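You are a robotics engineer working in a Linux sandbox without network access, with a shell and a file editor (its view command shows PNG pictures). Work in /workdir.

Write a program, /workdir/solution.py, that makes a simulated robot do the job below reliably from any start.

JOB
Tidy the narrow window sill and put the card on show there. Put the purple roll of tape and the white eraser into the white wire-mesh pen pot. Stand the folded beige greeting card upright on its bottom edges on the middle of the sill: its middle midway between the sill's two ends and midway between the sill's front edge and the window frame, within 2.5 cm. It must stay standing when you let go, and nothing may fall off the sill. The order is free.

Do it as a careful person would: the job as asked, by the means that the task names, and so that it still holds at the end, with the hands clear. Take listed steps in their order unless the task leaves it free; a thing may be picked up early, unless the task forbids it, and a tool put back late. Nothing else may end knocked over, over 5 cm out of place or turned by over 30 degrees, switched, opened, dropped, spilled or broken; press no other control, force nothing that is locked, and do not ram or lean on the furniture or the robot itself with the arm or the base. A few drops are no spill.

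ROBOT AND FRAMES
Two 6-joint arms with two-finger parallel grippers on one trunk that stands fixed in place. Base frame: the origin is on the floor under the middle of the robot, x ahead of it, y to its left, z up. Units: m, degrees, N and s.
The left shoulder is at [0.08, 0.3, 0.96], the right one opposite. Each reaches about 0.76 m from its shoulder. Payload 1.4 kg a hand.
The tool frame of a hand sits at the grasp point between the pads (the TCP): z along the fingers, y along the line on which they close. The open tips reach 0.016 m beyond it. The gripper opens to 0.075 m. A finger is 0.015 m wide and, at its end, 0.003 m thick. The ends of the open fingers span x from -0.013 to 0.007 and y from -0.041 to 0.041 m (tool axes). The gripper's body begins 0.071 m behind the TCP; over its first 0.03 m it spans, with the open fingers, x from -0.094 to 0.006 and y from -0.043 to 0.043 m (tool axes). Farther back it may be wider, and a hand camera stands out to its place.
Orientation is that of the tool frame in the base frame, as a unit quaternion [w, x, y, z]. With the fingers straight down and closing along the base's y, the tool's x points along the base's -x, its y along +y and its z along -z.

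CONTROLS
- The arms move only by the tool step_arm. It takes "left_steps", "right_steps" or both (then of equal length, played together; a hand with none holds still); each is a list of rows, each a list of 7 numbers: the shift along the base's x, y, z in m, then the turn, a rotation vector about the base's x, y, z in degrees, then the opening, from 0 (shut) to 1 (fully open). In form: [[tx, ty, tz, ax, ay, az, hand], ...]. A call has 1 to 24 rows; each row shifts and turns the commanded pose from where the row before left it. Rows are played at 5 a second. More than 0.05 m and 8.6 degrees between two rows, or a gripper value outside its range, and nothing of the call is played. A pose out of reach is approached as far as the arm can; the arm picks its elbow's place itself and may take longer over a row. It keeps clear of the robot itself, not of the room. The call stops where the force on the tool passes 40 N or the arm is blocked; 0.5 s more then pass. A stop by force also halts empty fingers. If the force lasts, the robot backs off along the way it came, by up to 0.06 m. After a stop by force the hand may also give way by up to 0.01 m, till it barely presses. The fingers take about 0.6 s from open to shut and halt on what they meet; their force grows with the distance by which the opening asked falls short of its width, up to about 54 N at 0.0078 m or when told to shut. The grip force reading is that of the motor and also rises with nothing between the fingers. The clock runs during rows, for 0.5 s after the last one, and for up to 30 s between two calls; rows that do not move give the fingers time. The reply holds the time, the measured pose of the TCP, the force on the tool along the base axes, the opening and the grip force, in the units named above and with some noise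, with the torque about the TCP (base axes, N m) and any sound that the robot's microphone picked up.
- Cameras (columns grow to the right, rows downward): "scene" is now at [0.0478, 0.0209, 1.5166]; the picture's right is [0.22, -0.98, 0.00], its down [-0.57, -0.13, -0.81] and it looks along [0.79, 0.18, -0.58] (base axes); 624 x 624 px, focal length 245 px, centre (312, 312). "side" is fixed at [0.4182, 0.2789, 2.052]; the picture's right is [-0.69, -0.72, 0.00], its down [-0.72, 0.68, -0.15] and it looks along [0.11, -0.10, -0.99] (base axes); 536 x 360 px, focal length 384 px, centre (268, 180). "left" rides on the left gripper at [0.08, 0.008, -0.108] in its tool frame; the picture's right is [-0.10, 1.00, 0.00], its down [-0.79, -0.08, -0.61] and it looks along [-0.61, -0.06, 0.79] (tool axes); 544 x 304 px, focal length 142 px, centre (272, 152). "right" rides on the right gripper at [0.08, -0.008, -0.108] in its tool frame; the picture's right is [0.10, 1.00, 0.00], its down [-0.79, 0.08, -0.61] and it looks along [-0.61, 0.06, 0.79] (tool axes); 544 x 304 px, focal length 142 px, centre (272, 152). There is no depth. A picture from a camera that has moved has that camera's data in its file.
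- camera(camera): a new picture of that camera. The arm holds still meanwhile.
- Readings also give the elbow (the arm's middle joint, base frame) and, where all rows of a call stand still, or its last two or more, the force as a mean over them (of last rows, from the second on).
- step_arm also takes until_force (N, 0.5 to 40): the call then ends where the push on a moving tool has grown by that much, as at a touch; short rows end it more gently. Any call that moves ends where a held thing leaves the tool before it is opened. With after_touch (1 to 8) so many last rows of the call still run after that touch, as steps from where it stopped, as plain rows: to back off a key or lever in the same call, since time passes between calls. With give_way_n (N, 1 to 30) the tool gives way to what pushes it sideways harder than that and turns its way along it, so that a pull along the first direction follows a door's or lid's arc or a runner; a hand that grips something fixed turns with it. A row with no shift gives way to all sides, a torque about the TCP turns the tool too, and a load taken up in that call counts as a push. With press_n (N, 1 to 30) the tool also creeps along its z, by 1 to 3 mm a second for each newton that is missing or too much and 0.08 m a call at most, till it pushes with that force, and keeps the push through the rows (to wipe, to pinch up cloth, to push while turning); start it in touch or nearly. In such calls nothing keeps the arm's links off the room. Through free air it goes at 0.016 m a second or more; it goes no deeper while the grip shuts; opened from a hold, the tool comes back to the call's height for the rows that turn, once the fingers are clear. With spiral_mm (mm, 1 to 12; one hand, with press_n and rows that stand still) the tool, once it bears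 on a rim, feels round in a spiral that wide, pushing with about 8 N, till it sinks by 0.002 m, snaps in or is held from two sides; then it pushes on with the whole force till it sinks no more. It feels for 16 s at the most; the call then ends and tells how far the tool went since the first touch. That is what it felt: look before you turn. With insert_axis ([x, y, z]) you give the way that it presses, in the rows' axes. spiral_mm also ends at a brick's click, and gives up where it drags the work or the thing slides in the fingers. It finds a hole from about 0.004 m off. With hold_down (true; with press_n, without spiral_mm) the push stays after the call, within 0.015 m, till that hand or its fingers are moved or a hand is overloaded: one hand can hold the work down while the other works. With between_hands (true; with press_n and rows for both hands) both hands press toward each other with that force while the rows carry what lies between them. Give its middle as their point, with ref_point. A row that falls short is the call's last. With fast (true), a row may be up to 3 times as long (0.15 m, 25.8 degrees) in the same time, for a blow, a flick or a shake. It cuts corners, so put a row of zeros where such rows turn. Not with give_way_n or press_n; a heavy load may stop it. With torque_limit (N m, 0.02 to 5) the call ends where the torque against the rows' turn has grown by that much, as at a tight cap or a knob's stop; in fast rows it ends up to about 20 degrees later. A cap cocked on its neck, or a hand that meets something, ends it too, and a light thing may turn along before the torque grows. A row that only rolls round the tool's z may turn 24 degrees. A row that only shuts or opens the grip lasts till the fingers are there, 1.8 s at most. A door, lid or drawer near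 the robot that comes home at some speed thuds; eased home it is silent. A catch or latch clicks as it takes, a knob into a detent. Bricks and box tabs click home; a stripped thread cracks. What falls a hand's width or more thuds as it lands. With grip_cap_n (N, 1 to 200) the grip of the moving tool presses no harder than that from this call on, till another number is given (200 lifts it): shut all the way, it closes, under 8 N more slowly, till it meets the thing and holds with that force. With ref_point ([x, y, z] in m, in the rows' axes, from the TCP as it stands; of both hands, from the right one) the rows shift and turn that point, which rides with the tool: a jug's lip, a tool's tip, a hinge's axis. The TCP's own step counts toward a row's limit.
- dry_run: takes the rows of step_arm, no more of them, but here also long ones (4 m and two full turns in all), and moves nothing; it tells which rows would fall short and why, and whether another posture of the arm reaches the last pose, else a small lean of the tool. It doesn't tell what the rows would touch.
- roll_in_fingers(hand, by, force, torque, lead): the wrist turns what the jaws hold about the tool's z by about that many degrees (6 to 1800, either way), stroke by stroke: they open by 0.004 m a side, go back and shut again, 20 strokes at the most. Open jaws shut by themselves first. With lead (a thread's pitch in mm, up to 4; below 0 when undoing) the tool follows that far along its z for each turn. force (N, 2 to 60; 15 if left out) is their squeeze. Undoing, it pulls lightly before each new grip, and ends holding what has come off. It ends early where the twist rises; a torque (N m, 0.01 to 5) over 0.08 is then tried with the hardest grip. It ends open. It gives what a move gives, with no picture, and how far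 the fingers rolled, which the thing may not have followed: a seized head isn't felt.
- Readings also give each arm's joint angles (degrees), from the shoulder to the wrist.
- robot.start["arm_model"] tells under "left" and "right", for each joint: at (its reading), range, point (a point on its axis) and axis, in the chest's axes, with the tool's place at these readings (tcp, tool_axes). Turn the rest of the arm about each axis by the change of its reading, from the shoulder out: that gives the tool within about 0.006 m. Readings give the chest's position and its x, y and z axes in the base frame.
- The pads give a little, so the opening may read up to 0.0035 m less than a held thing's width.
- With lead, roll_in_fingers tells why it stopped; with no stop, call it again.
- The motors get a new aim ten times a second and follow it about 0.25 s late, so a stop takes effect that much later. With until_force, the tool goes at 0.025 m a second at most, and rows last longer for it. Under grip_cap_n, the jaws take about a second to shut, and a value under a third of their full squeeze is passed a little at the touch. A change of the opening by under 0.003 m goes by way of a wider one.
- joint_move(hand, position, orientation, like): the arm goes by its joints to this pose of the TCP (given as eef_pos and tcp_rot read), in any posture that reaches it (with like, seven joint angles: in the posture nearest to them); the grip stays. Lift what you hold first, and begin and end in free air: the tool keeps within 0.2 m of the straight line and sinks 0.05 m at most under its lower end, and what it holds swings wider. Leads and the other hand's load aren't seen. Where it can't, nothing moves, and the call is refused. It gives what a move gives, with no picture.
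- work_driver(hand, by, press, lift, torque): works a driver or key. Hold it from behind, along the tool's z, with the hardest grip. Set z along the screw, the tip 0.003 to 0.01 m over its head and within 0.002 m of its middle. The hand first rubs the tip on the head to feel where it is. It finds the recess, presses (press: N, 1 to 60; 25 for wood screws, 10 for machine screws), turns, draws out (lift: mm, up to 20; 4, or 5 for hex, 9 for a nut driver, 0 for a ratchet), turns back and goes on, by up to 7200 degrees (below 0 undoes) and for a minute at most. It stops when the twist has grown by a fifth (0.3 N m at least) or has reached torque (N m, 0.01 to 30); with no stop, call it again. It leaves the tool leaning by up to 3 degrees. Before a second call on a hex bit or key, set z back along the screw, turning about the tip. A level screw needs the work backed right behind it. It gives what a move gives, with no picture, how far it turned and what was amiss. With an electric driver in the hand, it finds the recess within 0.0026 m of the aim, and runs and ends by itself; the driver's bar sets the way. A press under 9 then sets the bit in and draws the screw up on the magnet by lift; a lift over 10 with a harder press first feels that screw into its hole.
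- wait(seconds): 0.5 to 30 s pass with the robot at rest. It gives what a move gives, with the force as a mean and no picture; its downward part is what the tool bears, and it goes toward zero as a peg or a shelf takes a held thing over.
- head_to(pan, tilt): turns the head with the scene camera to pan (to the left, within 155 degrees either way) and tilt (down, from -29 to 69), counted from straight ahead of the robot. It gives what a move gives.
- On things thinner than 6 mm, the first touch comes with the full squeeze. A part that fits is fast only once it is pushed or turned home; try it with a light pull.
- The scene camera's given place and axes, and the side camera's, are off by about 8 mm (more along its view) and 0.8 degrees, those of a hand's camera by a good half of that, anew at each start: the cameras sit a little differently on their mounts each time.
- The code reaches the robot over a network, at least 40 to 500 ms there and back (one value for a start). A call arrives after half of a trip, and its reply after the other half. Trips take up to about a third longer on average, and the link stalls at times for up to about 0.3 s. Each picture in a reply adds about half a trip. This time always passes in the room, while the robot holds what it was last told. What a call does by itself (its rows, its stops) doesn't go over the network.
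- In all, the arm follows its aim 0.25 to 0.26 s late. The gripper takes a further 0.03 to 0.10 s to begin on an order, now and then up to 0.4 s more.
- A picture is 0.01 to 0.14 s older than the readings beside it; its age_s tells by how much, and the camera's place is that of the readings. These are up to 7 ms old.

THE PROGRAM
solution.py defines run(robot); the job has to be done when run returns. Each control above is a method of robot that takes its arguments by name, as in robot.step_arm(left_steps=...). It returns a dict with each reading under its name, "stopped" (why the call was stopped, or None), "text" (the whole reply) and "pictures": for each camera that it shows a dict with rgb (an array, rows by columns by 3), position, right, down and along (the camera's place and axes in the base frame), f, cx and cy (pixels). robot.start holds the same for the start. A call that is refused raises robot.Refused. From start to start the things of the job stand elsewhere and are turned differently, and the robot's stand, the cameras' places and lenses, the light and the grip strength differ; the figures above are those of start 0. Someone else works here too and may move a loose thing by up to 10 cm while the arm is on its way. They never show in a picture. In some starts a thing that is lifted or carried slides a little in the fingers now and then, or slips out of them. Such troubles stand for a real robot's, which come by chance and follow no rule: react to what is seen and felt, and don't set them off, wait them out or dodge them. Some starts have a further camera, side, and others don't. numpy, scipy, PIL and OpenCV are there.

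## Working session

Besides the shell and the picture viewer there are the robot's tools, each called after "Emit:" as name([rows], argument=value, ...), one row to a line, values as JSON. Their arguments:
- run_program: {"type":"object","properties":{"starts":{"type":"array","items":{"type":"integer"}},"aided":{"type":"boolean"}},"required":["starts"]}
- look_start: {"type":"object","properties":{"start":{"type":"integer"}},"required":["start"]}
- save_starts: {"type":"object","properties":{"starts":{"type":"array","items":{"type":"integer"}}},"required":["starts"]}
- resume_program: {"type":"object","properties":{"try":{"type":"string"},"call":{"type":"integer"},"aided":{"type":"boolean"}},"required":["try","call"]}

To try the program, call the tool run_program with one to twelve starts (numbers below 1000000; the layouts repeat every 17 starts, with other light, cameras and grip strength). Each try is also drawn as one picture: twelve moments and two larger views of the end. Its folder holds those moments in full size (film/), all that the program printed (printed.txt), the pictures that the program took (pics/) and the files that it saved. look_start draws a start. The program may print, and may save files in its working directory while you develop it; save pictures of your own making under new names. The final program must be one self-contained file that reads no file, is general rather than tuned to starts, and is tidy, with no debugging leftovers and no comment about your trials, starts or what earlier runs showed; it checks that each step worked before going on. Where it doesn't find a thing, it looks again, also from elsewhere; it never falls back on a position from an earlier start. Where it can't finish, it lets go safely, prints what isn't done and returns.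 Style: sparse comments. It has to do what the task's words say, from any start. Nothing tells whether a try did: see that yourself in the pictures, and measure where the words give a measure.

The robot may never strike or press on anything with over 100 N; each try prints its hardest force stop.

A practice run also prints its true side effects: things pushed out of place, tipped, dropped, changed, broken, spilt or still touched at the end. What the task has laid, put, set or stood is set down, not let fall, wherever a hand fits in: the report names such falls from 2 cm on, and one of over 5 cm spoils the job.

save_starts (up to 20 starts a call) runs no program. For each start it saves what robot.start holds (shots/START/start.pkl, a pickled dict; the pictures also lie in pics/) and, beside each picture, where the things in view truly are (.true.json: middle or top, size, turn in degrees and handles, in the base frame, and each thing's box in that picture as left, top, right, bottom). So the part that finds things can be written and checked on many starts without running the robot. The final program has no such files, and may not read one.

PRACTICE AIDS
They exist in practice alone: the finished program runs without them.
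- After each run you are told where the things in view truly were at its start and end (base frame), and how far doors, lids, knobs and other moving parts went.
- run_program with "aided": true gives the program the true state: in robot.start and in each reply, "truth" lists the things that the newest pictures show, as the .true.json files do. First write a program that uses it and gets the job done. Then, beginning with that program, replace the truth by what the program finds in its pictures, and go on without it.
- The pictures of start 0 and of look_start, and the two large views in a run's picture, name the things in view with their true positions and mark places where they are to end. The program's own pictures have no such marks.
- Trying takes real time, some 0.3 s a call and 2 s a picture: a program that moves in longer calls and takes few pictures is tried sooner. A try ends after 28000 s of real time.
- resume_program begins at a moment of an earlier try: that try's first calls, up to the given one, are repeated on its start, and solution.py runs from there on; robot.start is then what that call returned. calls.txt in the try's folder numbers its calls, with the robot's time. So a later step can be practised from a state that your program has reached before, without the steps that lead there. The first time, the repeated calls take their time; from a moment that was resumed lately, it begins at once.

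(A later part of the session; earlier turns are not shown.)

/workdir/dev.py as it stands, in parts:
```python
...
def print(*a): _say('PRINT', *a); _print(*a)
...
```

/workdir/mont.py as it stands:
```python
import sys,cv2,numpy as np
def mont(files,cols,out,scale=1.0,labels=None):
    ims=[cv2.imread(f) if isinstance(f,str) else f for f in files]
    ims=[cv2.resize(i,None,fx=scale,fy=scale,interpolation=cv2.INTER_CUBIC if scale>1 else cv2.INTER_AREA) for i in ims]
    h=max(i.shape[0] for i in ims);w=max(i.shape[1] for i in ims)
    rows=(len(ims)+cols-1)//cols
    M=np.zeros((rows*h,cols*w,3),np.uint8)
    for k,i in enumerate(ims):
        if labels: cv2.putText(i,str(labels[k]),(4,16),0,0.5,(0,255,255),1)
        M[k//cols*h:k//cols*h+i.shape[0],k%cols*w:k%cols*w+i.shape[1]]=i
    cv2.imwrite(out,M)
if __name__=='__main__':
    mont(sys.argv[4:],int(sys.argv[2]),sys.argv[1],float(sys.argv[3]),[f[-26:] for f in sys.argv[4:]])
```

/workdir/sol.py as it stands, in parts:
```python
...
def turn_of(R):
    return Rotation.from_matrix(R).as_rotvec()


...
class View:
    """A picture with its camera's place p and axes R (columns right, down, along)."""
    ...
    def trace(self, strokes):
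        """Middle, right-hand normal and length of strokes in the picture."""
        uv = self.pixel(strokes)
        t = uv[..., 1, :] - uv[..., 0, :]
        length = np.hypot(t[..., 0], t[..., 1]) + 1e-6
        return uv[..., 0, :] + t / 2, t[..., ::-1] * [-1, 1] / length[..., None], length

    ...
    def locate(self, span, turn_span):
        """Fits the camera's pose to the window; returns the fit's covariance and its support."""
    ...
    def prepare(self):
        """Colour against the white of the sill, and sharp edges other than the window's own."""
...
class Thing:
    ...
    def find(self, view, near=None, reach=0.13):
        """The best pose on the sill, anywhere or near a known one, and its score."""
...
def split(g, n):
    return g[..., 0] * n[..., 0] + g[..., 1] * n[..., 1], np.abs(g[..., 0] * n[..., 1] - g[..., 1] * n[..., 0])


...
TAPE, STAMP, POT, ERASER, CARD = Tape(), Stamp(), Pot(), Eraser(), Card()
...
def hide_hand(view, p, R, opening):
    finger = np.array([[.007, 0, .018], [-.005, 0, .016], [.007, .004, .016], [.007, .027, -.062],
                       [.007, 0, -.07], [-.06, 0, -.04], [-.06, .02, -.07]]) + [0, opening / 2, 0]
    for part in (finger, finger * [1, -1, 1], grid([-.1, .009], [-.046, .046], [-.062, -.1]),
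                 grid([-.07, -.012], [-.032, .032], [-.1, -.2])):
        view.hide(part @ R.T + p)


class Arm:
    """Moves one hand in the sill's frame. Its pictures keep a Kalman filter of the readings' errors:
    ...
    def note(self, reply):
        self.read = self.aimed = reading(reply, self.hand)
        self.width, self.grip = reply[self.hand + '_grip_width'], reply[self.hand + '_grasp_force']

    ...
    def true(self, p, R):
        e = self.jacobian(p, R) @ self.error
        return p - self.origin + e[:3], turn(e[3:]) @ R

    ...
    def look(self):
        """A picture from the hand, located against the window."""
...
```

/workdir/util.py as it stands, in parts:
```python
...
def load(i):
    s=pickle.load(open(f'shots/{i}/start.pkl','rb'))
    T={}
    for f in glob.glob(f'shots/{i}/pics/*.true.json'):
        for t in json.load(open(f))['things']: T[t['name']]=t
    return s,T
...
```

View /workdir/v/a.png

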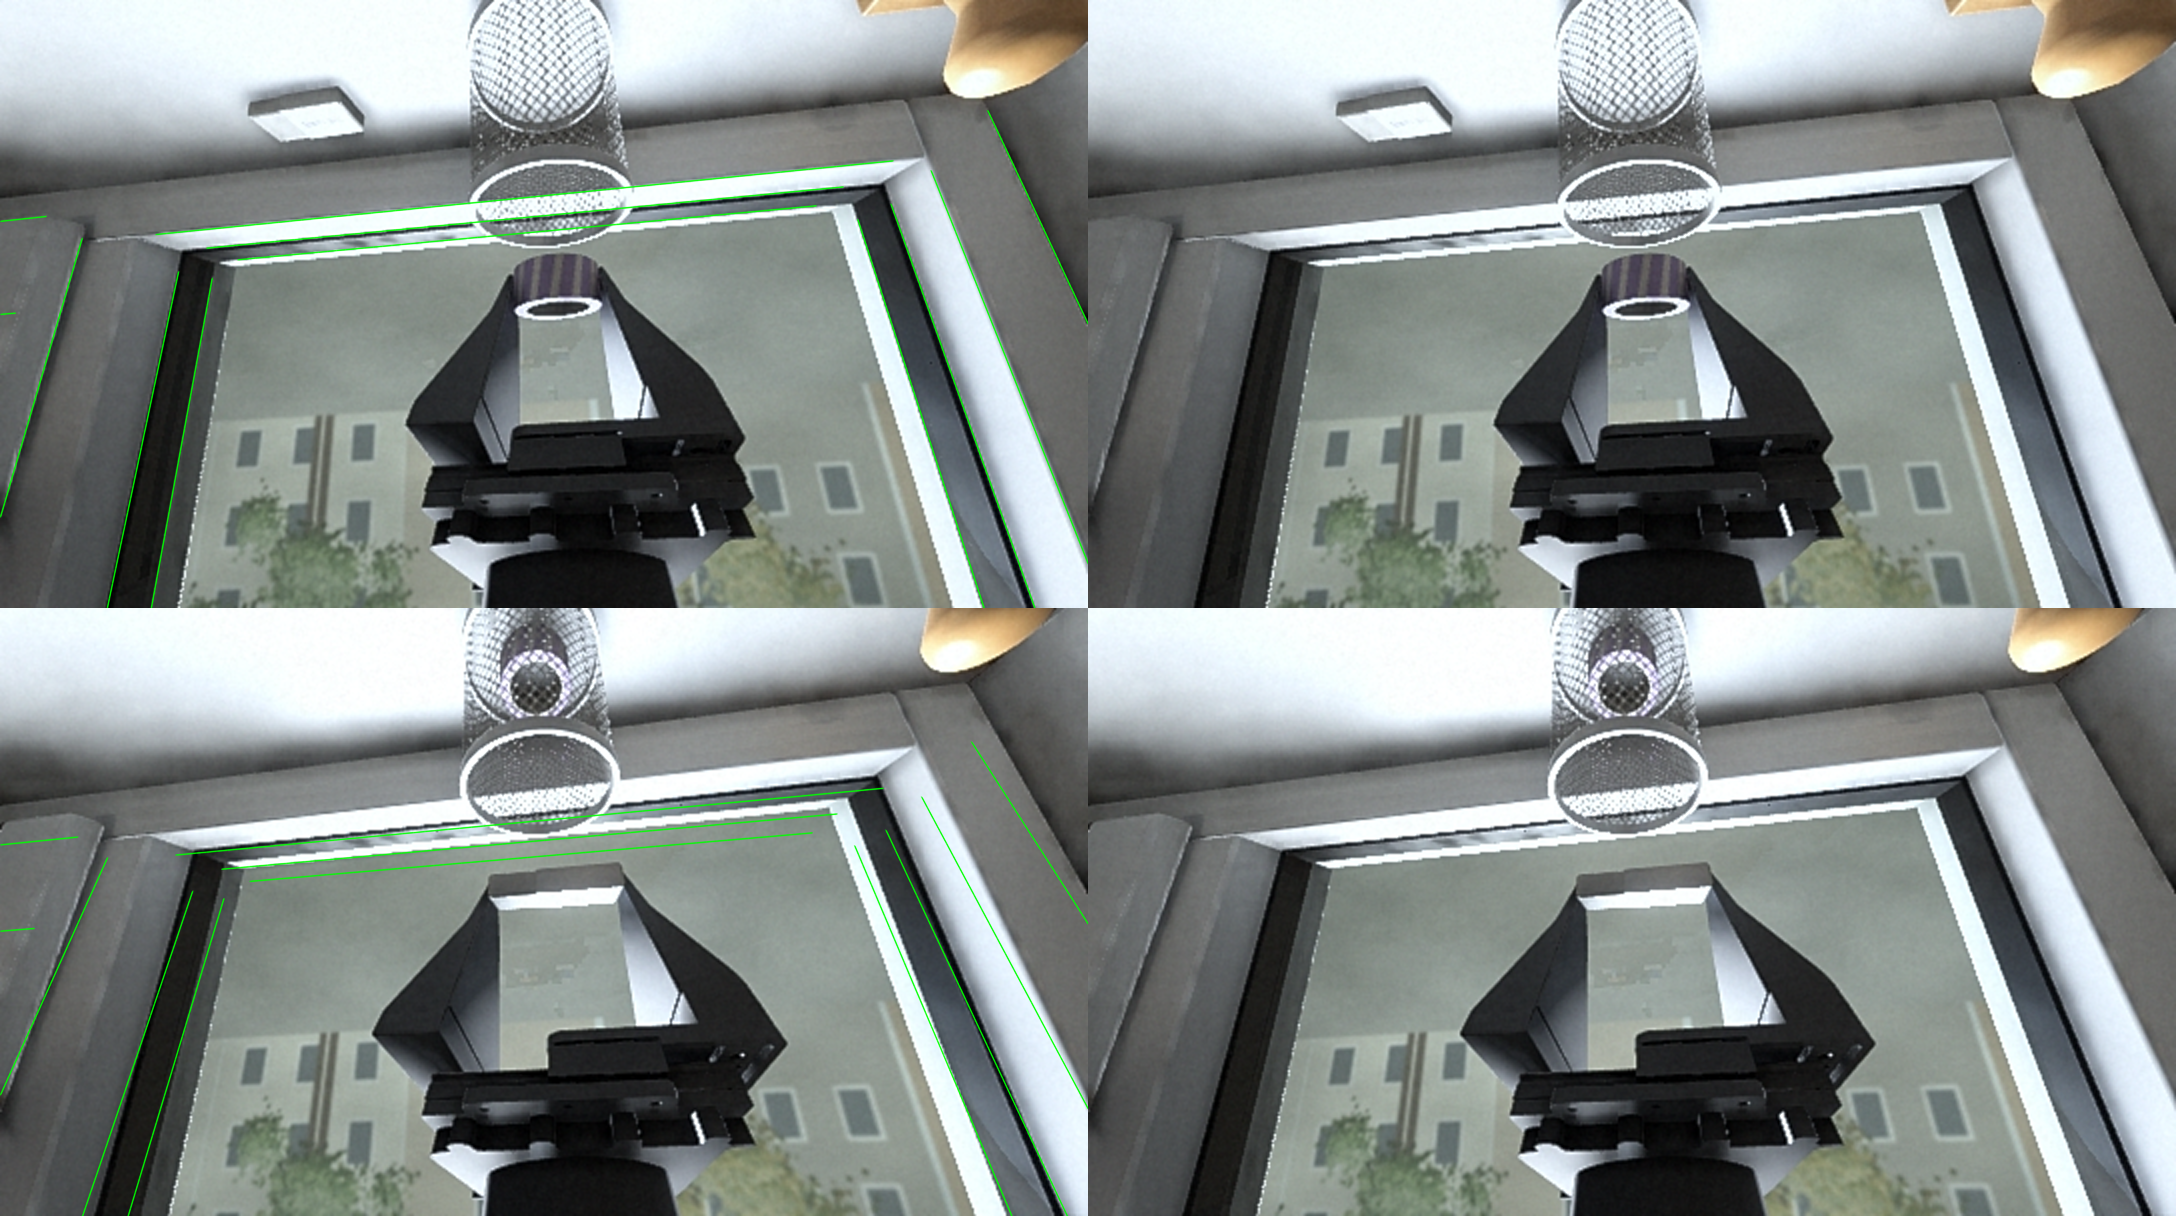

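```bash
cd /workdir && cat > replay.py <<'E'
# replays the looks of a run with the current Arm/View code
from util import *
import sol
from sol import *
class Fake:
    def __init__(s,log): s.log=log; s.start=log[0][2]; s.n=0
    def camera(s,camera): return s.log[s.n][2]
def looks(run,hook=None):
    D=pickle.load(open(f'runs/{run}/log.pkl','rb'));L=D['log'];F=Fake(L)
    arms={h:Arm(F,h) for h in('left','right')};origin=None;T={}
    for n,(name,kw,r) in enumerate(L):
        F.n=n;T={**T,**{t['name']:t for t in r.get('truth',[])}}
        if name=='step_arm':
            for a in arms.values(): a.note(r)
        if name=='camera':
            c=kw['camera']
            if c=='scene':
                if origin is None:
                    origin=np.array(r['pictures'][c]['position'])-D['views'][n]['p']
                    for a in arms.values(): a.origin=origin
            else:
                yield n,arms[c],T
E
cat > t1.py <<'E'
from replay import *
sq=View.square_up;sl=View.slide
def sq2(s,span):
    R=s.R;sq(s,span);print('  sq',np.degrees(turn_of(s.R@R.T)).round(2))
def sl2(s,*a):
    p=s.p;sl(s,*a);print('  sl',((s.p-p)*1000).round(1))
View.square_up=sq2;View.slide=sl2
for n,a,T in looks('006_start7'):
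    if n>37:break
    print(n)
    if n==37:
        View.square_up=lambda s,x:None
        e=a.error.copy()
    V=a.look()
print(np.degrees((a.error-e)[:6]),(a.error-e)[6:])
print(POT.find(V,np.array([.03,.357,0])))
E
python t1.py
```

```text
7
  sq [-2.21 -4.22  1.49]
  sl [ 0. -4. -4.]
10
  sq [-0.02  0.44 -0.08]
  sl [ 0.  0. -2.]
12
  sq [-0.05  0.15 -0.14]
  sl [-2.  2.  0.]
19
  sq [-0.43  0.05 -0.11]
  sl [0. 2. 0.]
27
  sq [0.14 0.04 0.12]
  sl [0. 2. 0.]
30
  sq [ 0.05 -0.18  0.59]
  sl [-2. -4.  0.]
37
  sl [ 2. -2.  0.]
[0. 0. 0. 0. 0. 0.] [0. 0. 0.]
(array([0.0028, 0.3545, 0.    ]), np.float64(0.1975257991024054))
```

```bash
cd /workdir && cat > t1.py <<'E'
from replay import *
for n,a,T in looks('006_start7'):
    if n==37:
        for span,ts in ((0.005,1.5),(0.01,3),(0.03,8)):
            view=View(a.robot.camera(camera=a.hand)['pictures'][a.hand])
            p,R=a.true(*a.read);view.p,view.R=e,E=p+R@a.eye,R@a.eye_axes
            hide_hand(view,p,R,a.width)
            C,q=view.locate([span]*3,ts)
            print((view.p-e)*1000,np.degrees(turn_of(view.R@E.T)),q)
            view.prepare();print(POT.find(view,np.array([.03,.357,0])))
        break
    V=a.look()
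L=pickle.load(open('runs/006_start7/log.pkl','rb'))['log']
for n in (18,19,35,36,37): print(n,L[n][2]['text'][:900]); 
print(L[37][2]['pictures']['left'].get('age_s'))
E
python t1.py
```

```text
[5.1683 4.1797 2.4496] [ 0.5105 -3.9348 -0.8548] 3.3605043802041195
(array([0.0275, 0.361 , 0.    ]), np.float64(0.21294834150685418))
[ 5.1835  4.1656 13.2772] [ 0.4952 -3.9394 -0.8508] 5.6268619499485615
(array([0.0353, 0.357 , 0.    ]), np.float64(0.25667888464493))
[ 5.1792  4.089  13.2653] [ 0.4979 -3.9414 -0.844 ] 5.561240832996459
(array([0.0353, 0.357 , 0.    ]), np.float64(0.25662379536776275))
18 clock: 29.1
left_eef_pos: [0.5283, 0.4048, 1.0835]
left_tcp_rot: [0.311, 0.01, 0.95, 0.004]
left_force: [-5.4, -2.1, -3.5]
left_torque: [0.03, -0.02, 0.1]
left_grip_width: 0.0409
left_grasp_force: 26.7
left_joint angles: [-14.3, 29.8, 0.0, 46.8, 68.0, 81.8, -12.8]
left_elbow: [0.207, 0.3371, 1.1889]
right_eef_pos: [0.2497, -0.4203, 0.8398]
right_tcp_rot: [0.003, 0.175, 0.984, -0.003]
right_force: [-0.7, 0.2, 1.4]
right_torque: [0.01, 0.0, -0.01]
right_grip_width: 0.075
right_grasp_force: 0.1
right_joint angles: [-30.3, 8.0, 0.0, 129.7, 41.8, 90.2, -10.0]
right_elbow: [0.1088, -0.3291, 1.221]
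left joints allow a turn about the tool's z of: [100.0, -130.0]
chest position: [-0.0, 0.0, 0.96]
chest axes: [[1.0, 0.0, 0.0], [0.0, 1.0, 0.0], [0.0, 0.0, 1.0]]
head pan, tilt: [0.1, 40.0]
19 taken
35 clock: 49.9
left_eef_pos: [0.5365, 0.2598, 0.962]
left_tcp_rot: [0.263, -0.005, 0.965, 0.018]
left_force: [-6.2, 0.5, -2.9]
left_torque: [0.05, -0.06, 0.0]
left_grip_width: 0.061
left_grasp_force: 26.8
left_joint angles: [6.1, 27.8, 0.0, 76.5, 45.6, 95.2, 5.3]
left_elbow: [0.202, 0.2851, 1.1942]
right_eef_pos: [0.2492, -0.42, 0.8394]
right_tcp_rot: [0.002, 0.175, 0.984, -0.003]
right_force: [-1.2, 0.4, 0.5]
right_torque: [-0.03, 0.02, -0.03]
right_grip_width: 0.075
right_grasp_force: 0.0
right_joint angles: [-30.3, 8.1, 0.0, 129.8, 41.8, 90.2, -10.1]
right_elbow: [0.1088, -0.3291, 1.221]
left joints allow a turn about the tool's z of: [120.0, -110.0]
chest position: [-0.0, 0.0, 0.96]
chest axes: [[1.0, 0.0, 0.0], [0.0, 1.0, 0.0], [0.0, 0.0, 1.0]]
head pan, tilt: [0.1, 40.0]
36 clock: 55.5
left_eef_pos: [0.5251, 0.4073, 1.0795]
left_tcp_rot: [0.259, 0.016, 0.966, -0.008]
left_force: [-2.2, -1.8, -0.4]
left_torque: [0.04, 0.01, 0.05]
left_grip_width: 0.061
left_grasp_force: 26.8
left_joint angles: [-14.7, 45.2, 0.0, 17.8, 88.1, 81.4, -14.4]
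left_elbow: [0.261, 0.3519, 1.1462]
right_eef_pos: [0.2492, -0.4201, 0.8395]
right_tcp_rot: [0.002, 0.175, 0.984, -0.003]
right_force: [-1.3, 0.8, 0.6]
right_torque: [0.02, 0.02, -0.01]
right_grip_width: 0.075
right_grasp_force: 0.1
right_joint angles: [-30.3, 8.1, 0.0, 129.8, 41.8, 90.2, -10.1]
right_elbow: [0.1088, -0.3291, 1.221]
left joints allow a turn about the tool's z of: [100.0, -130.0]
chest position: [-0.0, 0.0, 0.96]
chest axes: [[1.0, 0.0, 0.0], [0.0, 1.0, 0.0], [0.0, 0.0, 1.0]]
head pan, tilt: [0.1, 40.0]
37 taken
0.04
```

```bash
cd /workdir && cat > t1.py <<'E'
import glob,re,pickle,numpy as np
rows=[]
for f in sorted(glob.glob('runs/00[56]*/trace.txt')):
    L=pickle.load(open(f.replace('trace.txt','log.pkl'),'rb'))['log']
    T=open(f).read().split('\n')
    for a,b in zip(T,T[1:]):
        m=re.match(r'\[(\d+) \d+\]\s+locate \((\d+) .*shift \((.*?)\)\s*\((.*?)\).* q (.*)',a)
        if m and ' look ' in b and int(m[2])<25:
            n=int(m[1]);h='left' if 'left' in b else 'right'
            r=[L[k][2] for k in range(n) if L[k][0]=='step_arm'][-1]
            J=r[h+'_joint angles'];d=np.array(m[3].split(),float);w=np.array(m[4].split(),float)
            rows.append((f[5:-10],n,h[0],J,d,w,float(m[5])))
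for r in rows:
    if np.abs(r[5]).max()>0.9 or np.abs(r[4]).max()>5 or r[3][4]>80 or r[3][3]<35: print(*r)
print(len(rows))
E
python t1.py
```

```text
006_start0 24 l [-26.8, 23.8, 0.0, 68.2, 29.6, 65.2, -13.7] [ 3. -4.  1.] [-1.  -0.  -0.1] 5.0
006_start0 40 l [-24.6, 42.0, 0.0, 28.7, 65.5, 71.6, -17.7] [2. 1. 0.] [-0.2 -0.2 -0.4] 6.3
006_start0 42 l [-25.5, 45.5, 0.0, 24.1, 67.6, 71.0, -19.2] [ 0.  1. -1.] [-0.1  0.2 -0.1] 6.3
006_start0 51 l [26.0, 43.3, 0.0, 41.0, 44.0, 62.9, -20.3] [-1.  2. -1.] [ 1.  -0.3  0.1] 3.8
006_start11 45 l [-10.4, 43.9, 0.0, 29.2, 60.5, 82.1, -5.3] [-1.  5. -1.] [-0.5 -0.3  0. ] 4.6
006_start14 29 l [22.8, 49.5, 0.0, 29.0, 68.7, 68.0, -32.4] [ 0.  1. -4.] [0.2 0.4 0.4] 1.7
006_start14 40 l [9.8, 34.8, 0.0, 34.9, 70.8, 93.8, 8.2] [-3. -2.  4.] [-0.3 -0.2 -0.1] 4.8
006_start15 30 l [0.6, 23.7, 0.0, 69.8, 67.2, 61.1, -53.9] [ 1.  7. -0.] [0.  0.  0.1] 2.5
006_start15 33 l [-1.4, 36.4, 0.0, 52.7, 84.1, 50.3, -79.6] [ 1. -0. -1.] [-0.  -0.3 -0.4] 2.1
006_start15 44 l [-18.2, 38.3, 0.0, 29.8, 79.1, 79.2, -16.6] [0. 0. 1.] [-0.6  0.2 -0. ] 6.9
006_start2 10 l [31.2, 40.8, 0.0, 47.1, 57.4, 109.5, 29.2] [-2. -2. -7.] [ 0.5  0.4 -0.2] 4.5
006_start2 45 l [-12.4, 42.3, 0.0, 25.4, 78.1, 83.1, -5.5] [-1.  3.  2.] [-0.2  0.1  0.5] 6.9
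006_start3 18 l [44.9, 53.3, 0.0, 29.5, 56.6, 116.7, 26.1] [ 1. -7. -2.] [-0.1 -0.1 -0. ] 2.2
006_start3 51 l [4.4, 37.3, 0.0, 54.3, 52.8, 70.8, -23.4] [1. 6. 0.] [ 0.3  0.1 -0.1] 1.7
006_start5 35 l [-11.9, 49.6, 0.0, 32.3, 74.1, 51.0, -52.9] [-0. -2. -1.] [ 0.1 -0.1 -0.1] 2.0
006_start5 46 l [-27.6, 43.6, 0.0, 25.5, 72.1, 70.3, -22.1] [-2. -1. -2.] [-0.3  0.2  0.1] 5.9
006_start7 37 l [-14.7, 45.2, 0.0, 17.8, 88.1, 81.4, -14.4] [5. 4. 2.] [ 0.5 -3.9 -0.9] 3.2
006_start7 45 l [-55.3, 47.0, 0.0, 35.2, 69.3, 51.1, -45.5] [-1.  3. -6.] [-1.9  0.2 -0.3] 3.6
006_start8 24 l [-26.6, 40.7, 0.0, 40.9, 39.0, 68.2, -14.8] [ 5. -7.  1.] [-0.9  0.5  0.1] 4.6
006_start9 31 l [-12.9, 41.5, 0.0, 27.6, 68.4, 81.3, -7.2] [-2.  2. -1.] [-0.4  0.2  0.3] 5.4
006_start9 43 l [5.7, 25.2, 0.0, 70.9, 48.4, 113.8, 34.7] [ 3.  6. -1.] [0.2 0.1 0.1] 3.4
133
```

```bash
cd /workdir && grep -H "PRINT\|STOPPED" runs/00[56]*/trace.txt | grep -v start4 | cut -c1-200 | grep -v "not done: \[\]"; for s in 6 8; do echo == $s; grep -v "locate\|look \|find stamp" runs/006_start$s/trace.txt | cut -c1-170 | sed -n 5,200p; done
```

```text
runs/006_start3/trace.txt:[40 61] PRINT the eraser is not where it was
runs/006_start3/trace.txt:[69 108] PRINT the left hand does not get to its place
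runs/006_start3/trace.txt:[70 112] PRINT Traceback (most recent call last):
runs/006_start7/trace.txt:[37 56] PRINT the pot is not where it was
runs/006_start7/trace.txt:[45 74] PRINT the eraser is not where it was
runs/006_start7/trace.txt:[53 95] PRINT the eraser is not where it was
runs/006_start7/trace.txt:[62 116] PRINT the eraser is not where it was
runs/006_start7/trace.txt:[72 139] PRINT the eraser is not where it was
runs/006_start7/trace.txt:[81 160] PRINT the eraser is not where it was
runs/006_start7/trace.txt:[89 181] PRINT the eraser is not where it was
runs/006_start7/trace.txt:[97 201] PRINT the eraser is not where it was
runs/006_start7/trace.txt:[106 222] PRINT the eraser is not where it was
runs/006_start7/trace.txt:[116 245] PRINT the eraser is not where it was
runs/006_start7/trace.txt:[124 264] PRINT the eraser is not where it was
runs/006_start7/trace.txt:[129 274] PRINT not done: ['eraser', 'card']
== 6
[4 5]   find tape roll (64 164)(0) 0.75  err(0 1)(0)
[4 5]   find eraser (-15 249)(4) 0.41  err(2 0)(-0)
[5 12] move l (-221 327 132)(0 30)(75) miss (-1.8 -1.3 -7.4) (0.1 -1.0) 
[6 14] move l (-223 326 124)(0 29)(75) (-130 257 150)(0 30)(75) miss (-1.9 -0.3 6.1) (-0.5 0.5) 
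[7 14]   find pen pot (44 352)(0) 0.31  err(0 0)(0)
[7 14]   find tape roll (63 165)(0) 0.57  err(-1 1)(0)
[7 14] grasp tape roll (59 165 18)(0 42)(54) room 11
[8 18] move l (-140 249 156)(1 31)(54) (34 165 68)(0 40)(54) miss (-2.7 2.8 2.0) (0.1 -0.3) 
[9 20] move l (34 165 68)(0 40)(54) miss (1.6 -0.1 1.7) (0.0 0.3) 
[10 20]   find pen pot (47 353)(0) 0.23  err(3 1)(0)
[10 20]   find tape roll (3 189)(0) 0.86  err(-0 0)(0)
[10 20]   find eraser (-19 248)(4) 0.45  err(-2 -1)(-0)
[10 20] grasp tape roll (-1 189 18)(5 38)(62) room 13
[11 23] move l (36 167 66)(0 40)(62) (-26 187 68)(5 35)(62) miss (8.0 -4.8 -6.1) (-0.4 -0.0) 
[12 24] move l (-26 187 68)(5 35)(62) miss (-1.3 -1.3 -1.3) (0.0 -0.3) 
[13 24]   find pen pot (46 354)(0) 0.32  err(2 2)(0)
[13 24]   find tape roll (3 191)(0) 0.94  err(-0 2)(0)
[13 24]   find eraser (-17 250)(5) 0.56  err(0 1)(1)
[13 24] grasp tape roll (-1 190 18)(5 38)(62) room 13
[14 27] move l (-28 186 66)(5 35)(62) (-15 189 61)(5 38)(62) miss (-4.2 0.0 0.6) (-0.0 -0.3) 
[15 29] move l (-15 189 61)(5 38)(62) miss (-1.5 1.6 1.0) (0.4 0.1) 
[16 29]   find pen pot (47 354)(0) 0.35  err(3 2)(0)
[16 29]   find tape roll (2 191)(0) 0.94  err(-1 2)(0)
[16 29]   find eraser (-17 250)(4) 0.54  err(-0 1)(0)
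[16 29] grasp tape roll (-2 190 18)(5 38)(62) room 13
[17 32] move l (-2 190 24)(5 38)(62) miss (2.0 -0.4 7.3) (0.3 1.1) 
[18 33] move l (-2 190 24)(5 38)(62) miss (0.6 1.8 -1.2) (0.1 0.3) 
[19 34] move l (-2 190 24)(5 38)(62) miss (-0.9 1.4 -2.5) (-0.3 -0.3) 
[20 36] move l (-2 190 24)(5 38)(62) miss (-0.9 0.1 -1.7) (-0.3 -0.4) 
[21 37] move l (-2 190 18)(5 38)(62) miss (1.5 -1.0 3.8) (-0.0 0.0) 
[22 40] fingers 0 w 40.7 23.0 (0 189 19)(5 38)(0)
[23 42] move l (-2 190 30)(5 38)(41) miss (0.1 -0.0 -2.5) (0.1 -0.3) w 40.7
[24 47] move l (-2 190 117)(0 45)(54) (41 354 140)(0 45)(54) miss (1.3 -1.9 4.0) (0.3 0.6) w 40.7
[25 48] move l (41 354 140)(0 45)(54) miss (0.4 -1.1 1.7) (-0.1 -0.0) w 40.7
[26 48]   find pen pot (44 353)(0) 0.39  err(-0 1)(0)
[26 48]   find eraser (-0 232)(-95) 0.20 LOW err(17 -17)(81)
[27 52] move l (42 352 142)(0 45)(54) (38 353 134)(0 45)(54) miss (1.5 0.6 -15.9) (0.1 -2.0) w 40.7
[28 53] move l (38 353 134)(0 45)(54) miss (-0.1 1.0 5.9) (-0.1 0.8) w 40.7
[29 54] move l (38 353 134)(0 45)(54) miss (-0.4 0.6 3.8) (-0.2 0.5) w 40.7
[30 55] move l (38 353 134)(0 45)(54) miss (-1.1 -0.0 -1.6) (-0.2 -0.1) w 40.7
[31 56] move l (38 353 134)(0 45)(54) miss (-1.6 -0.4 1.2) (-0.0 0.0) w 40.7
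[32 58] move l (38 353 122)(0 45)(54) miss (1.5 -0.4 -4.2) (0.1 -0.6) w 40.7
[33 59] move l (38 353 122)(0 45)(54) miss (1.0 0.1 -1.8) (0.1 -0.4) w 40.7
[34 61] heard: thud
[34 61] fingers 54 w 53.6 0.1 (39 353 121)(0 45)(54)
[35 63] move l (38 353 144)(0 45)(54) miss (-2.8 0.4 15.6) (0.1 2.3) 
[35 63] grasp eraser (-21 250 16)(4 30)(40) room 14
[36 66] move l (36 353 160)(0 47)(40) (-46 248 106)(0 47)(40) (-46 248 66)(4 30)(40) miss (0.1 -1.3 -6.4) (-0.3 -0.7) 
[37 67] move l (-46 248 66)(4 30)(40) miss (0.5 -0.7 -5.0) (-0.2 -0.6) 
[38 68] move l (-46 248 66)(4 30)(40) miss (0.6 -0.7 -2.0) (-0.0 -0.4) 
[39 68]   find pen pot (45 354)(0) 0.40  err(1 2)(0)
[39 68]   find eraser (-17 251)(6) 0.45  err(0 2)(2)
[39 68] grasp eraser (-21 251 16)(6 30)(52) room 19
[40 71] move l (-45 247 64)(4 30)(52) (-34 249 59)(6 30)(52) miss (-4.3 0.2 8.0) (-0.3 0.7) 
[41 72] move l (-34 249 59)(6 30)(52) miss (1.2 0.1 -1.1) (-0.1 -0.2) 
[42 72]   find pen pot (44 353)(0) 0.35  err(-0 1)(0)
[42 72]   find eraser (-17 250)(5) 0.45  err(0 1)(1)
[42 72] grasp eraser (-21 250 16)(5 30)(52) room 19
[43 76] move l (-21 250 22)(5 30)(52) miss (3.0 0.6 5.3) (0.8 0.6) 
[44 77] move l (-21 250 22)(5 30)(52) miss (1.4 0.5 -1.5) (0.1 0.1) 
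[45 78] move l (-21 250 22)(5 30)(52) miss (0.3 0.3 -2.8) (-0.0 -0.1) 
[46 79] move l (-21 250 22)(5 30)(52) miss (-1.1 -0.0 -3.2) (-0.1 -0.5) 
[47 81] move l (-21 250 22)(5 30)(52) miss (-1.3 0.2 -2.7) (-0.1 -0.6) 
[48 82] move l (-21 250 16)(5 30)(52) miss (1.2 -0.0 2.5) (-0.1 0.1) 
[49 86] fingers 0 w 21.1 20.7 (-20 250 17)(5 30)(0)
[50 87] move l (-21 250 28)(5 30)(21) miss (-0.4 1.0 -0.3) (0.0 -0.1) w 21.1
[51 92] move l (-21 251 118)(0 45)(34) (37 353 140)(0 45)(34) miss (0.3 -1.0 6.2) (0.3 1.2) w 21.1
[52 93] move l (37 353 140)(0 45)(34) miss (0.2 -1.4 0.9) (-0.0 -0.2) w 21.1
[53 93]   find pen pot (43 353)(0) 0.42  err(-1 1)(0)
[54 96] move l (37 352 141)(-0 45)(34) (36 353 137)(0 45)(34) miss (2.1 0.0 -7.8) (-0.1 -1.3) w 21.1
[55 97] move l (36 353 137)(0 45)(34) miss (-0.3 -0.2 -3.1) (-0.1 -0.1) w 21.1
[56 98] move l (36 353 137)(0 45)(34) miss (0.2 -0.1 1.2) (-0.2 0.3) w 21.1
[57 100] move l (36 353 114)(0 45)(34) miss (-0.1 1.0 -0.7) (0.1 0.0) w 21.1
[58 102] fingers 34 w 34.0 0.0 (36 354 113)(0 45)(34)
[59 104] move l (36 353 147)(0 45)(34) miss (-2.6 0.7 9.6) (-0.1 1.3) 
[59 104] grasp card (-5 -135 105)(-58 65)(32) room 21
[60 108] move l (33 353 156)(-0 46)(32) (-45 -72 105)(-58 55)(32) miss (1.0 5.7 0.9) (1.1 -0.3) 
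[61 110] move l (-45 -72 105)(-58 55)(32) miss (1.4 -0.6 0.7) (-0.2 0.1) 
[62 110]   find card (21 -160)(-0) 0.99  err(3 -1)(-0)
[62 110] grasp card (2 -136 105)(-58 65)(32) room 18
[63 112] move l (-39 -72 103)(-58 55)(32) (-27 -90 105)(-58 65)(32) miss (1.9 -2.9 -15.9) (-0.6 -1.6) 
[64 114] move l (-27 -90 105)(-58 65)(32) miss (-0.9 -1.4 8.2) (-0.1 0.9) 
[65 115] move l (-27 -90 105)(-58 65)(32) miss (-0.6 -0.9 4.4) (-0.0 0.7) 
[66 116] move l (-27 -90 105)(-58 65)(32) miss (-0.9 0.0 2.5) (-0.2 0.5) 
[67 116]   find card (23 -160)(-0) 1.06  err(5 -1)(-0)
[67 116] grasp card (3 -137 105)(-58 65)(32) room 18
[68 119] move l (3 -137 105)(-58 65)(32) miss (1.4 2.6 2.6) (-0.2 0.1) 
[69 120] move l (3 -137 105)(-58 65)(32) miss (0.2 0.4 2.4) (0.1 0.3) 
[70 122] move l (3 -137 105)(-58 65)(32) miss (-1.1 -1.0 0.6) (0.1 -0.2) 
[71 125] fingers 0 w 0.7 12.3 (2 -138 105)(-58 65)(0)
[72 126] move l (3 -137 117)(-58 65)(1) miss (-0.4 -0.0 -5.9) (0.1 -0.6) w 0.7
[73 130] move l (3 -137 111)(-58 64)(32) (-17 23 117)(-58 65)(32) miss (1.4 -3.4 -8.1) (0.5 -0.9) w 0.4
[74 131] move l (-17 23 117)(-58 65)(32) miss (-0.1 -0.4 -2.0) (-0.4 0.0) w 0.4
[76 134] move l (-17 23 103)(-58 65)(32) miss (0.1 1.2 3.2) (0.0 -0.1) w 0.4
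[77 135] fingers 16 w 16.3 0.0 (-17 24 107)(-58 65)(16)
[78 137] fingers 32 w 32.2 0.0 (-17 24 106)(-58 65)(32)
[79 139] move l (-47 70 108)(-58 65)(32) miss (2.7 -0.6 7.5) (0.2 0.8) 
[80 144] move l (-44 69 116)(-58 66)(75) (-228 320 129)(0 30)(75) miss (-3.3 1.3 -2.2) (-0.7 -0.4) 
[81 146] move l (-298 420 -111)(20 0)(75) miss (3.3 -0.4 6.0) (0.1 1.1) 
[83 148]   find card (-3 3)(2) 1.03  err(-3 -0)(1)
[83 148]   find pen pot (44 352)(0) 0.41  err(0 0)(0)
[83 148] PRINT not done: []
== 8
[4 5]   find tape roll (-33 66)(0) 0.77  err(-4 -13)(0)
[4 5]   find eraser (3 151)(-65) 0.64  err(-4 -10)(1)
[5 11] move l (-298 200 152)(0 30)(75) miss (0.9 0.3 -3.9) (0.0 -0.5) 
[6 13] move l (-297 200 148)(0 30)(75) (-130 130 150)(0 30)(75) miss (-2.1 1.2 5.7) (-0.3 1.0) 
[7 13]   find pen pot (26 433)(0) 0.53  err(0 -2)(0)
[7 13]   find tape roll (-28 77)(0) 0.92  err(1 -3)(0)
[7 13] grasp tape roll (-32 77 18)(0 38)(62) room 15
[8 16] move l (-114 151 129)(0 28)(62) (-57 77 68)(0 35)(62) miss (-0.9 -1.1 1.6) (0.0 -0.5) 
[9 16]   find tape roll (-29 80)(0) 1.00  err(0 -0)(0)
[9 16]   find eraser (6 160)(-65) 0.68  err(-1 -1)(1)
[9 16] grasp tape roll (-33 80 18)(0 38)(62) room 15
[10 18] move l (-54 80 70)(-0 34)(62) (-46 80 61)(0 38)(62) miss (2.4 -0.8 -10.2) (0.1 -0.7) 
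[11 19] move l (-46 80 61)(0 38)(62) miss (0.7 0.1 -2.2) (0.2 -0.4) 
[12 19]   find tape roll (-29 80)(0) 1.01  err(0 0)(0)
[12 19]   find eraser (7 161)(-67) 0.65  err(-0 0)(-1)
[12 19] grasp tape roll (-33 80 18)(0 38)(62) room 15
[13 21] move l (-33 80 24)(0 38)(62) miss (-1.0 -0.9 17.6) (0.4 2.0) 
[14 22] move l (-33 80 24)(0 38)(62) miss (-0.2 0.8 -2.1) (-0.3 -0.2) 
[15 23] move l (-33 80 24)(0 38)(62) miss (-0.6 0.5 -2.5) (-0.2 -0.3) 
[16 24] move l (-33 80 24)(0 38)(62) miss (-0.5 0.1 -1.8) (-0.1 -0.1) 
[17 25] move l (-33 80 18)(0 38)(62) miss (0.8 -0.1 4.6) (0.1 0.3) 
[18 27] fingers 0 w 40.8 24.9 (-32 81 19)(0 38)(0)
[19 29] move l (-33 80 30)(0 38)(41) miss (1.0 0.8 -1.2) (0.2 0.3) w 40.8
[21 36] move l (-32 81 29)(0 38)(54) (-5 433 155)(0 60)(54) (20 433 140)(0 60)(54) miss (-1.2 1.2 4.8) (0.1 0.1) w 40.8
[22 37] move l (20 433 140)(0 60)(54) miss (-0.4 0.5 -9.4) (-0.1 -1.0) w 40.8
[23 38] move l (20 433 140)(0 60)(54) miss (1.1 -1.0 -1.5) (-0.0 -0.2) w 40.8
[24 38]   find pen pot (24 437)(0) 0.42  err(-2 2)(0)
[25 40] move l (26 426 138)(-0 59)(54) (17 437 137)(0 60)(54) miss (1.9 -3.0 -4.9) (0.2 -0.2) w 40.8
[26 40] move l (17 437 137)(0 60)(54) miss (-0.2 1.0 3.3) (-0.0 0.4) w 40.8
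[27 41] move l (17 437 137)(0 60)(54) miss (-1.0 -0.5 4.3) (-0.0 0.2) w 40.8
[28 42] move l (17 437 137)(0 60)(54) miss (-0.2 -0.2 5.2) (-0.1 0.5) w 40.8
[29 43] move l (17 437 137)(0 60)(54) miss (0.3 -0.4 -2.3) (-0.0 -0.2) w 40.8
[30 44] move l (17 437 121)(0 60)(54) miss (1.0 0.9 -10.7) (0.0 -1.3) w 40.8
[31 45] move l (17 437 121)(0 60)(54) miss (0.0 0.3 3.1) (-0.0 0.3) w 40.8
[32 46] move l (17 437 121)(0 60)(54) miss (0.5 -0.2 -2.6) (-0.1 -0.1) w 40.8
[33 48] fingers 54 w 54.4 0.0 (17 437 118)(0 60)(54)
[34 49] move l (17 437 147)(0 60)(54) miss (-2.7 -1.1 15.9) (0.1 1.8) 
[34 49] grasp eraser (5 164 16)(-61 40)(52) room 13
[35 52] move l (14 436 163)(0 62)(52) (-13 182 66)(-46 40)(52) miss (2.1 1.6 -0.7) (0.3 -0.0) 
[36 52]   find eraser (8 162)(-65) 0.58  err(1 1)(1)
[36 52] grasp eraser (6 165 16)(-59 40)(52) room 17
[37 55] move l (-10 182 66)(-46 40)(52) (-13 198 40)(-59 40)(52) miss (-0.0 -0.9 -3.2) (0.1 -0.7) 
[38 56] move l (-13 198 40)(-59 40)(52) miss (0.7 0.3 -4.0) (-0.2 -0.5) 
[39 56] move l (-13 198 40)(-59 40)(52) miss (-0.2 -0.8 0.2) (-0.4 0.3) 
[40 56]   find eraser (9 162)(-63) 0.57  err(2 2)(3)
[40 56] grasp eraser (7 166 15)(-57 45)(52) room 16
[41 59] move l (-14 196 39)(-59 40)(52) (-0 177 58)(-57 45)(52) miss (0.8 3.2 -1.1) (0.5 0.0) 
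[42 60] move l (-0 177 58)(-57 45)(52) miss (-0.3 -0.2 -1.6) (0.2 -0.0) 
[43 61] move l (7 166 21)(-57 45)(52) miss (-1.6 -0.9 -3.0) (-0.3 -0.0) 
[44 62] move l (7 166 21)(-57 45)(52) miss (-1.0 -0.3 -0.7) (-0.3 0.0) 
[45 63] move l (7 166 15)(-57 45)(52) miss (1.0 0.1 2.3) (0.0 0.1) 
[46 66] fingers 0 w 20.8 23.7 (8 166 19)(-57 45)(0)
[47 67] move l (7 166 27)(-57 45)(21) miss (1.6 0.6 14.1) (0.1 0.9) w 20.8
[49 75] move l (9 166 41)(0 60)(34) (17 437 155)(0 60)(34) (17 437 140)(0 60)(34) miss (-0.3 -2.0 -18.8) (0.3 -2.2) w 20.8
[50 76] move l (17 437 140)(0 60)(34) miss (1.0 -0.9 5.7) (-0.3 0.8) w 20.8
[51 77] move l (17 437 140)(0 60)(34) miss (0.3 0.3 4.4) (-0.1 0.6) w 20.8
[52 78] move l (17 437 140)(0 60)(34) miss (-1.2 -0.4 -0.5) (-0.0 -0.2) w 20.8
[53 78]   find pen pot (23 436)(0) 0.39  err(-3 1)(0)
[54 80] move l (15 436 140)(-0 60)(34) (17 436 136)(0 60)(34) miss (0.2 0.2 -4.7) (0.2 -0.3) w 20.8
[55 81] move l (17 436 136)(0 60)(34) miss (-0.2 1.9 2.5) (-0.1 0.3) w 20.8
[56 82] move l (17 436 136)(0 60)(34) miss (0.1 0.7 1.3) (-0.1 0.1) w 20.8
[57 83] move l (17 436 113)(0 60)(34) miss (-0.0 0.2 -4.7) (-0.2 -0.7) w 20.8
[58 84] move l (17 436 113)(0 60)(34) miss (0.0 0.6 -2.5) (0.4 -0.1) w 20.8
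[59 86] fingers 34 w 34.0 0.0 (17 437 112)(0 60)(34)
[60 87] move l (17 436 146)(0 60)(34) miss (-0.7 -0.9 15.8) (0.1 2.0) 
[60 87] grasp card (-34 -231 105)(-58 65)(32) room 20
[61 92] move l (16 435 162)(0 62)(32) (-74 -168 105)(-58 55)(32) miss (-0.6 1.0 0.7) (-0.1 -0.3) 
[62 92]   find card (-9 -240)(0) 1.13  err(1 -6)(0)
[62 92] grasp card (-29 -217 105)(-58 65)(32) room 21
[63 94] move l (-72 -167 106)(-58 55)(32) (-69 -154 105)(-58 55)(32) miss (0.4 -4.7 -13.9) (0.1 -1.4) 
[64 95] move l (-69 -154 105)(-58 55)(32) miss (1.0 0.4 0.9) (-0.1 0.2) 
[65 95]   find card (-2 -246)(0) 1.20  err(8 -12)(0)
[65 95] grasp card (-22 -223 105)(-58 65)(32) room 18
[66 97] move l (-69 -155 103)(-58 55)(32) (-51 -177 105)(-58 65)(32) miss (1.7 2.0 0.6) (0.3 -0.2) 
[67 97]   find card (-8 -238)(0) 1.16  err(2 -4)(0)
[67 97] grasp card (-28 -216 105)(-58 65)(32) room 21
[68 99] move l (-49 -174 106)(-57 65)(32) (-68 -152 105)(-58 55)(32) miss (-2.5 -1.2 6.5) (-0.6 1.5) 
[69 100] move l (-68 -152 105)(-58 55)(32) miss (-1.7 1.0 5.8) (0.1 0.1) 
[70 101] move l (-68 -152 105)(-58 55)(32) miss (0.2 1.3 2.0) (0.1 -0.1) 
[71 101]   find card (-3 -244)(0) 1.10  err(7 -10)(0)
[71 101] grasp card (-23 -222 105)(-58 65)(32) room 19
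[72 103] move l (-68 -153 108)(-57 55)(32) (-52 -175 105)(-58 65)(32) miss (2.9 0.2 -15.1) (0.1 -1.6) 
[73 104] move l (-52 -175 105)(-58 65)(32) miss (0.4 -0.9 -1.0) (-0.1 0.1) 
[74 104]   find card (-9 -237)(0) 1.17  err(1 -3)(0)
[74 104] grasp card (-29 -214 105)(-58 65)(32) room 21
[75 106] move l (-50 -173 103)(-57 65)(32) (-69 -151 105)(-58 55)(32) miss (-1.5 0.2 7.7) (-0.0 1.2) 
[76 107] move l (-69 -151 105)(-58 55)(32) miss (-0.1 1.5 6.3) (-0.0 0.3) 
[77 108] move l (-69 -151 105)(-58 55)(32) miss (0.3 -0.2 4.1) (-0.2 0.4) 
[78 108] move l (-69 -151 105)(-58 55)(32) miss (0.3 1.1 -4.5) (0.2 -0.6) 
[79 109] move l (-69 -151 105)(-58 55)(32) miss (-0.5 0.1 -4.3) (0.1 -0.6) 
[80 109]   find card (-1 -248)(0) 1.16  err(9 -13)(0)
[80 109] grasp card (-21 -225 105)(-58 65)(32) room 16
[81 111] move l (-70 -152 101)(-57 54)(32) (-61 -161 105)(-58 55)(32) miss (0.8 0.2 4.7) (0.1 0.9) 
[82 112] move l (-61 -161 105)(-58 55)(32) miss (0.4 -0.9 0.2) (0.0 -0.2) 
[83 112]   find card (-0 -247)(0) 1.06  err(10 -13)(0)
[83 112] grasp card (-20 -224 105)(-58 65)(32) room 16
[84 114] move l (-61 -162 105)(-58 55)(32) (-50 -178 105)(-58 65)(32) miss (1.5 -0.7 -17.0) (0.2 -1.8) 
[85 115] move l (-50 -178 105)(-58 65)(32) miss (-0.8 -0.5 1.5) (-0.3 0.1) 
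[86 115]   find card (-2 -244)(0) 1.10  err(8 -10)(0)
[86 115] grasp card (-21 -221 105)(-58 65)(32) room 19
[87 117] move l (-21 -221 105)(-58 65)(32) miss (0.0 1.0 16.5) (-0.3 2.1) 
[88 118] move l (-21 -221 105)(-58 65)(32) miss (0.3 -0.0 2.2) (-0.0 0.2) 
[89 119] move l (-21 -221 105)(-58 65)(32) miss (0.6 -0.0 1.1) (0.4 0.1) 
[90 122] fingers 0 w 0.4 50.2 (-22 -221 101)(-57 64)(0)
[91 123] move l (-21 -221 117)(-58 65)(0) miss (-1.7 -2.2 -13.0) (-0.3 -1.4) w 0.4
[92 127] move l (-23 -223 117)(-58 65)(32) (-17 23 117)(-58 65)(32) miss (3.4 0.8 -2.8) (0.6 -0.3) w 0.4
[93 128] move l (-17 23 117)(-58 65)(32) miss (-1.5 -0.0 0.7) (-0.0 -0.1) w 0.4
[95 129] move l (-17 23 117)(-58 65)(32) miss (-0.7 1.3 1.0) (-0.3 -0.1) w 0.4
[96 131] move l (-17 23 103)(-58 65)(32) miss (-0.8 -0.1 -0.1) (-0.2 -0.0) w 0.4
[97 132] fingers 16 w 16.4 0.0 (-18 23 101)(-58 65)(16)
[98 133] fingers 32 w 32.4 0.1 (-19 22 101)(-58 65)(32)
[99 135] move l (-47 70 108)(-58 65)(32) miss (1.7 -1.8 0.4) (0.1 0.7) 
[100 138] move l (-45 68 108)(-58 66)(75) (-273 219 139)(0 30)(75) miss (-3.4 -1.4 -0.6) (-1.1 -0.5) 
[101 140] move l (-343 319 -101)(20 0)(75) miss (3.2 -1.5 7.3) (0.4 1.1) 
[103 141]   find card (-0 5)(-1) 1.10  err(3 -2)(-2)
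[103 141]   find pen pot (27 434)(0) 0.40  err(1 -1)(0)
[103 141] PRINT not done: []
```

```bash
cd /workdir && cat fr.py && python - <<'E'
from util import *
for i in range(17):
    s,T=load(i);o=np.array(T['window sill']['top'])
    print(i,o[:2],*[f"{n.split()[-1]}({(t['centre'][0]-o[0])*1000:.0f},{(t['centre'][1]-o[1])*1000:.0f},{t['yaw']:.0f})" for n,t in sorted(T.items()) if n in('washi tape roll','rubber stamp','pen pot','eraser','greeting card')])
E
```

```text
from util import *
from sol import *
from kin import Kin
def series(run,h='left'):
    L=pickle.load(open(f'runs/{run}/log.pkl','rb'))['log'];s=L[0][2];K=Kin(s,h);p,R=reading(s,h);q=K.at.copy();out=[]
    for name,kw,r in L[1:]:
        if h+'_steps' in kw:
            Q=[]
            for row in np.array(kw[h+'_steps']):
                p=p+row[:3];R=turn(np.radians(row[3:6]))@R
                q,e=K.ik(p,R,q);Q.append(np.degrees(q))
            qr=np.degrees(K.ik(*reading(r,h),q)[0])
            out.append((np.array(Q),qr,r))
    return out
if __name__=='__main__':
    np.set_printoptions(precision=2,suppress=True,linewidth=170,sign=' ',floatmode='fixed')
    last=None
    for Q,qr,r in series(sys.argv[1]):
        print(Q[-1]-qr,'  dq',(qr-last) if last is not None else '',qr[1:3].round());last=qr
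0 [0.6  0.05] eraser(48,284,-178) card(28,-154,90) pot(-20,446,178) stamp(0,579,90) roll(38,53,34)
1 [0.55 0.05] eraser(24,137,-118) card(-32,-198,90) pot(22,295,-133) stamp(0,438,90) roll(44,-14,81)
2 [0.55 0.05] eraser(29,85,-18) card(12,-291,90) pot(9,339,174) stamp(0,451,90) roll(24,0,-12)
3 [0.55 0.05] eraser(44,167,139) card(17,-221,90) pot(41,288,-22) stamp(0,459,90) roll(9,-47,-5)
4 [0.5 0. ] eraser(10,74,-173) card(21,-260,90) pot(-16,235,-176) stamp(0,360,90) roll(-2,-22,-74)
5 [0.55 0.1 ] eraser(57,206,124) card(-18,-78,90) pot(13,411,-165) stamp(0,561,90) roll(-8,66,-50)
6 [0.55 0.  ] eraser(-17,249,-176) card(18,-159,90) pot(44,352,137) stamp(0,544,90) roll(64,164,105)
7 [0.5  0.05] eraser(41,207,-88) card(-11,-265,90) pot(30,358,2) stamp(0,547,90) roll(-11,153,114)
8 [0.6 0.1] eraser(7,161,-66) card(-10,-234,90) pot(26,435,-33) stamp(0,591,90) roll(-29,80,81)
9 [0.55 0.05] eraser(26,262,120) card(-17,-180,90) pot(36,349,177) stamp(0,566,90) roll(58,176,-130)
10 [0.5 0.1] eraser(-22,330,-119) card(-32,-208,90) pot(-3,429,-153) roll(-2,117,-152)
11 [0.6  0.05] eraser(-21,135,-165) card(-28,-124,90) pot(25,333,80) stamp(0,455,90) roll(59,8,74)
12 [0.55 0.  ] eraser(-14,243,-118) card(21,-141,90) pot(26,350,-127) stamp(0,542,90) roll(-30,108,-155)
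13 [0.55 0.05] eraser(24,156,-166) card(9,-274,90) pot(7,333,-67) stamp(0,498,90) roll(21,93,-92)
14 [0.55 0.  ] eraser(7,38,115) card(-31,-473,90) pot(12,223,-64) stamp(0,343,90) roll(32,-123,-23)
15 [0.55 0.  ] eraser(-47,221,-94) card(16,-140,90) pot(-21,435,-35) stamp(0,535,90) roll(56,146,-79)
16 [0.6 0.1] eraser(2,185,101) card(3,-178,90) pot(-19,332,35) stamp(0,454,90) roll(-25,-15,-127)
```

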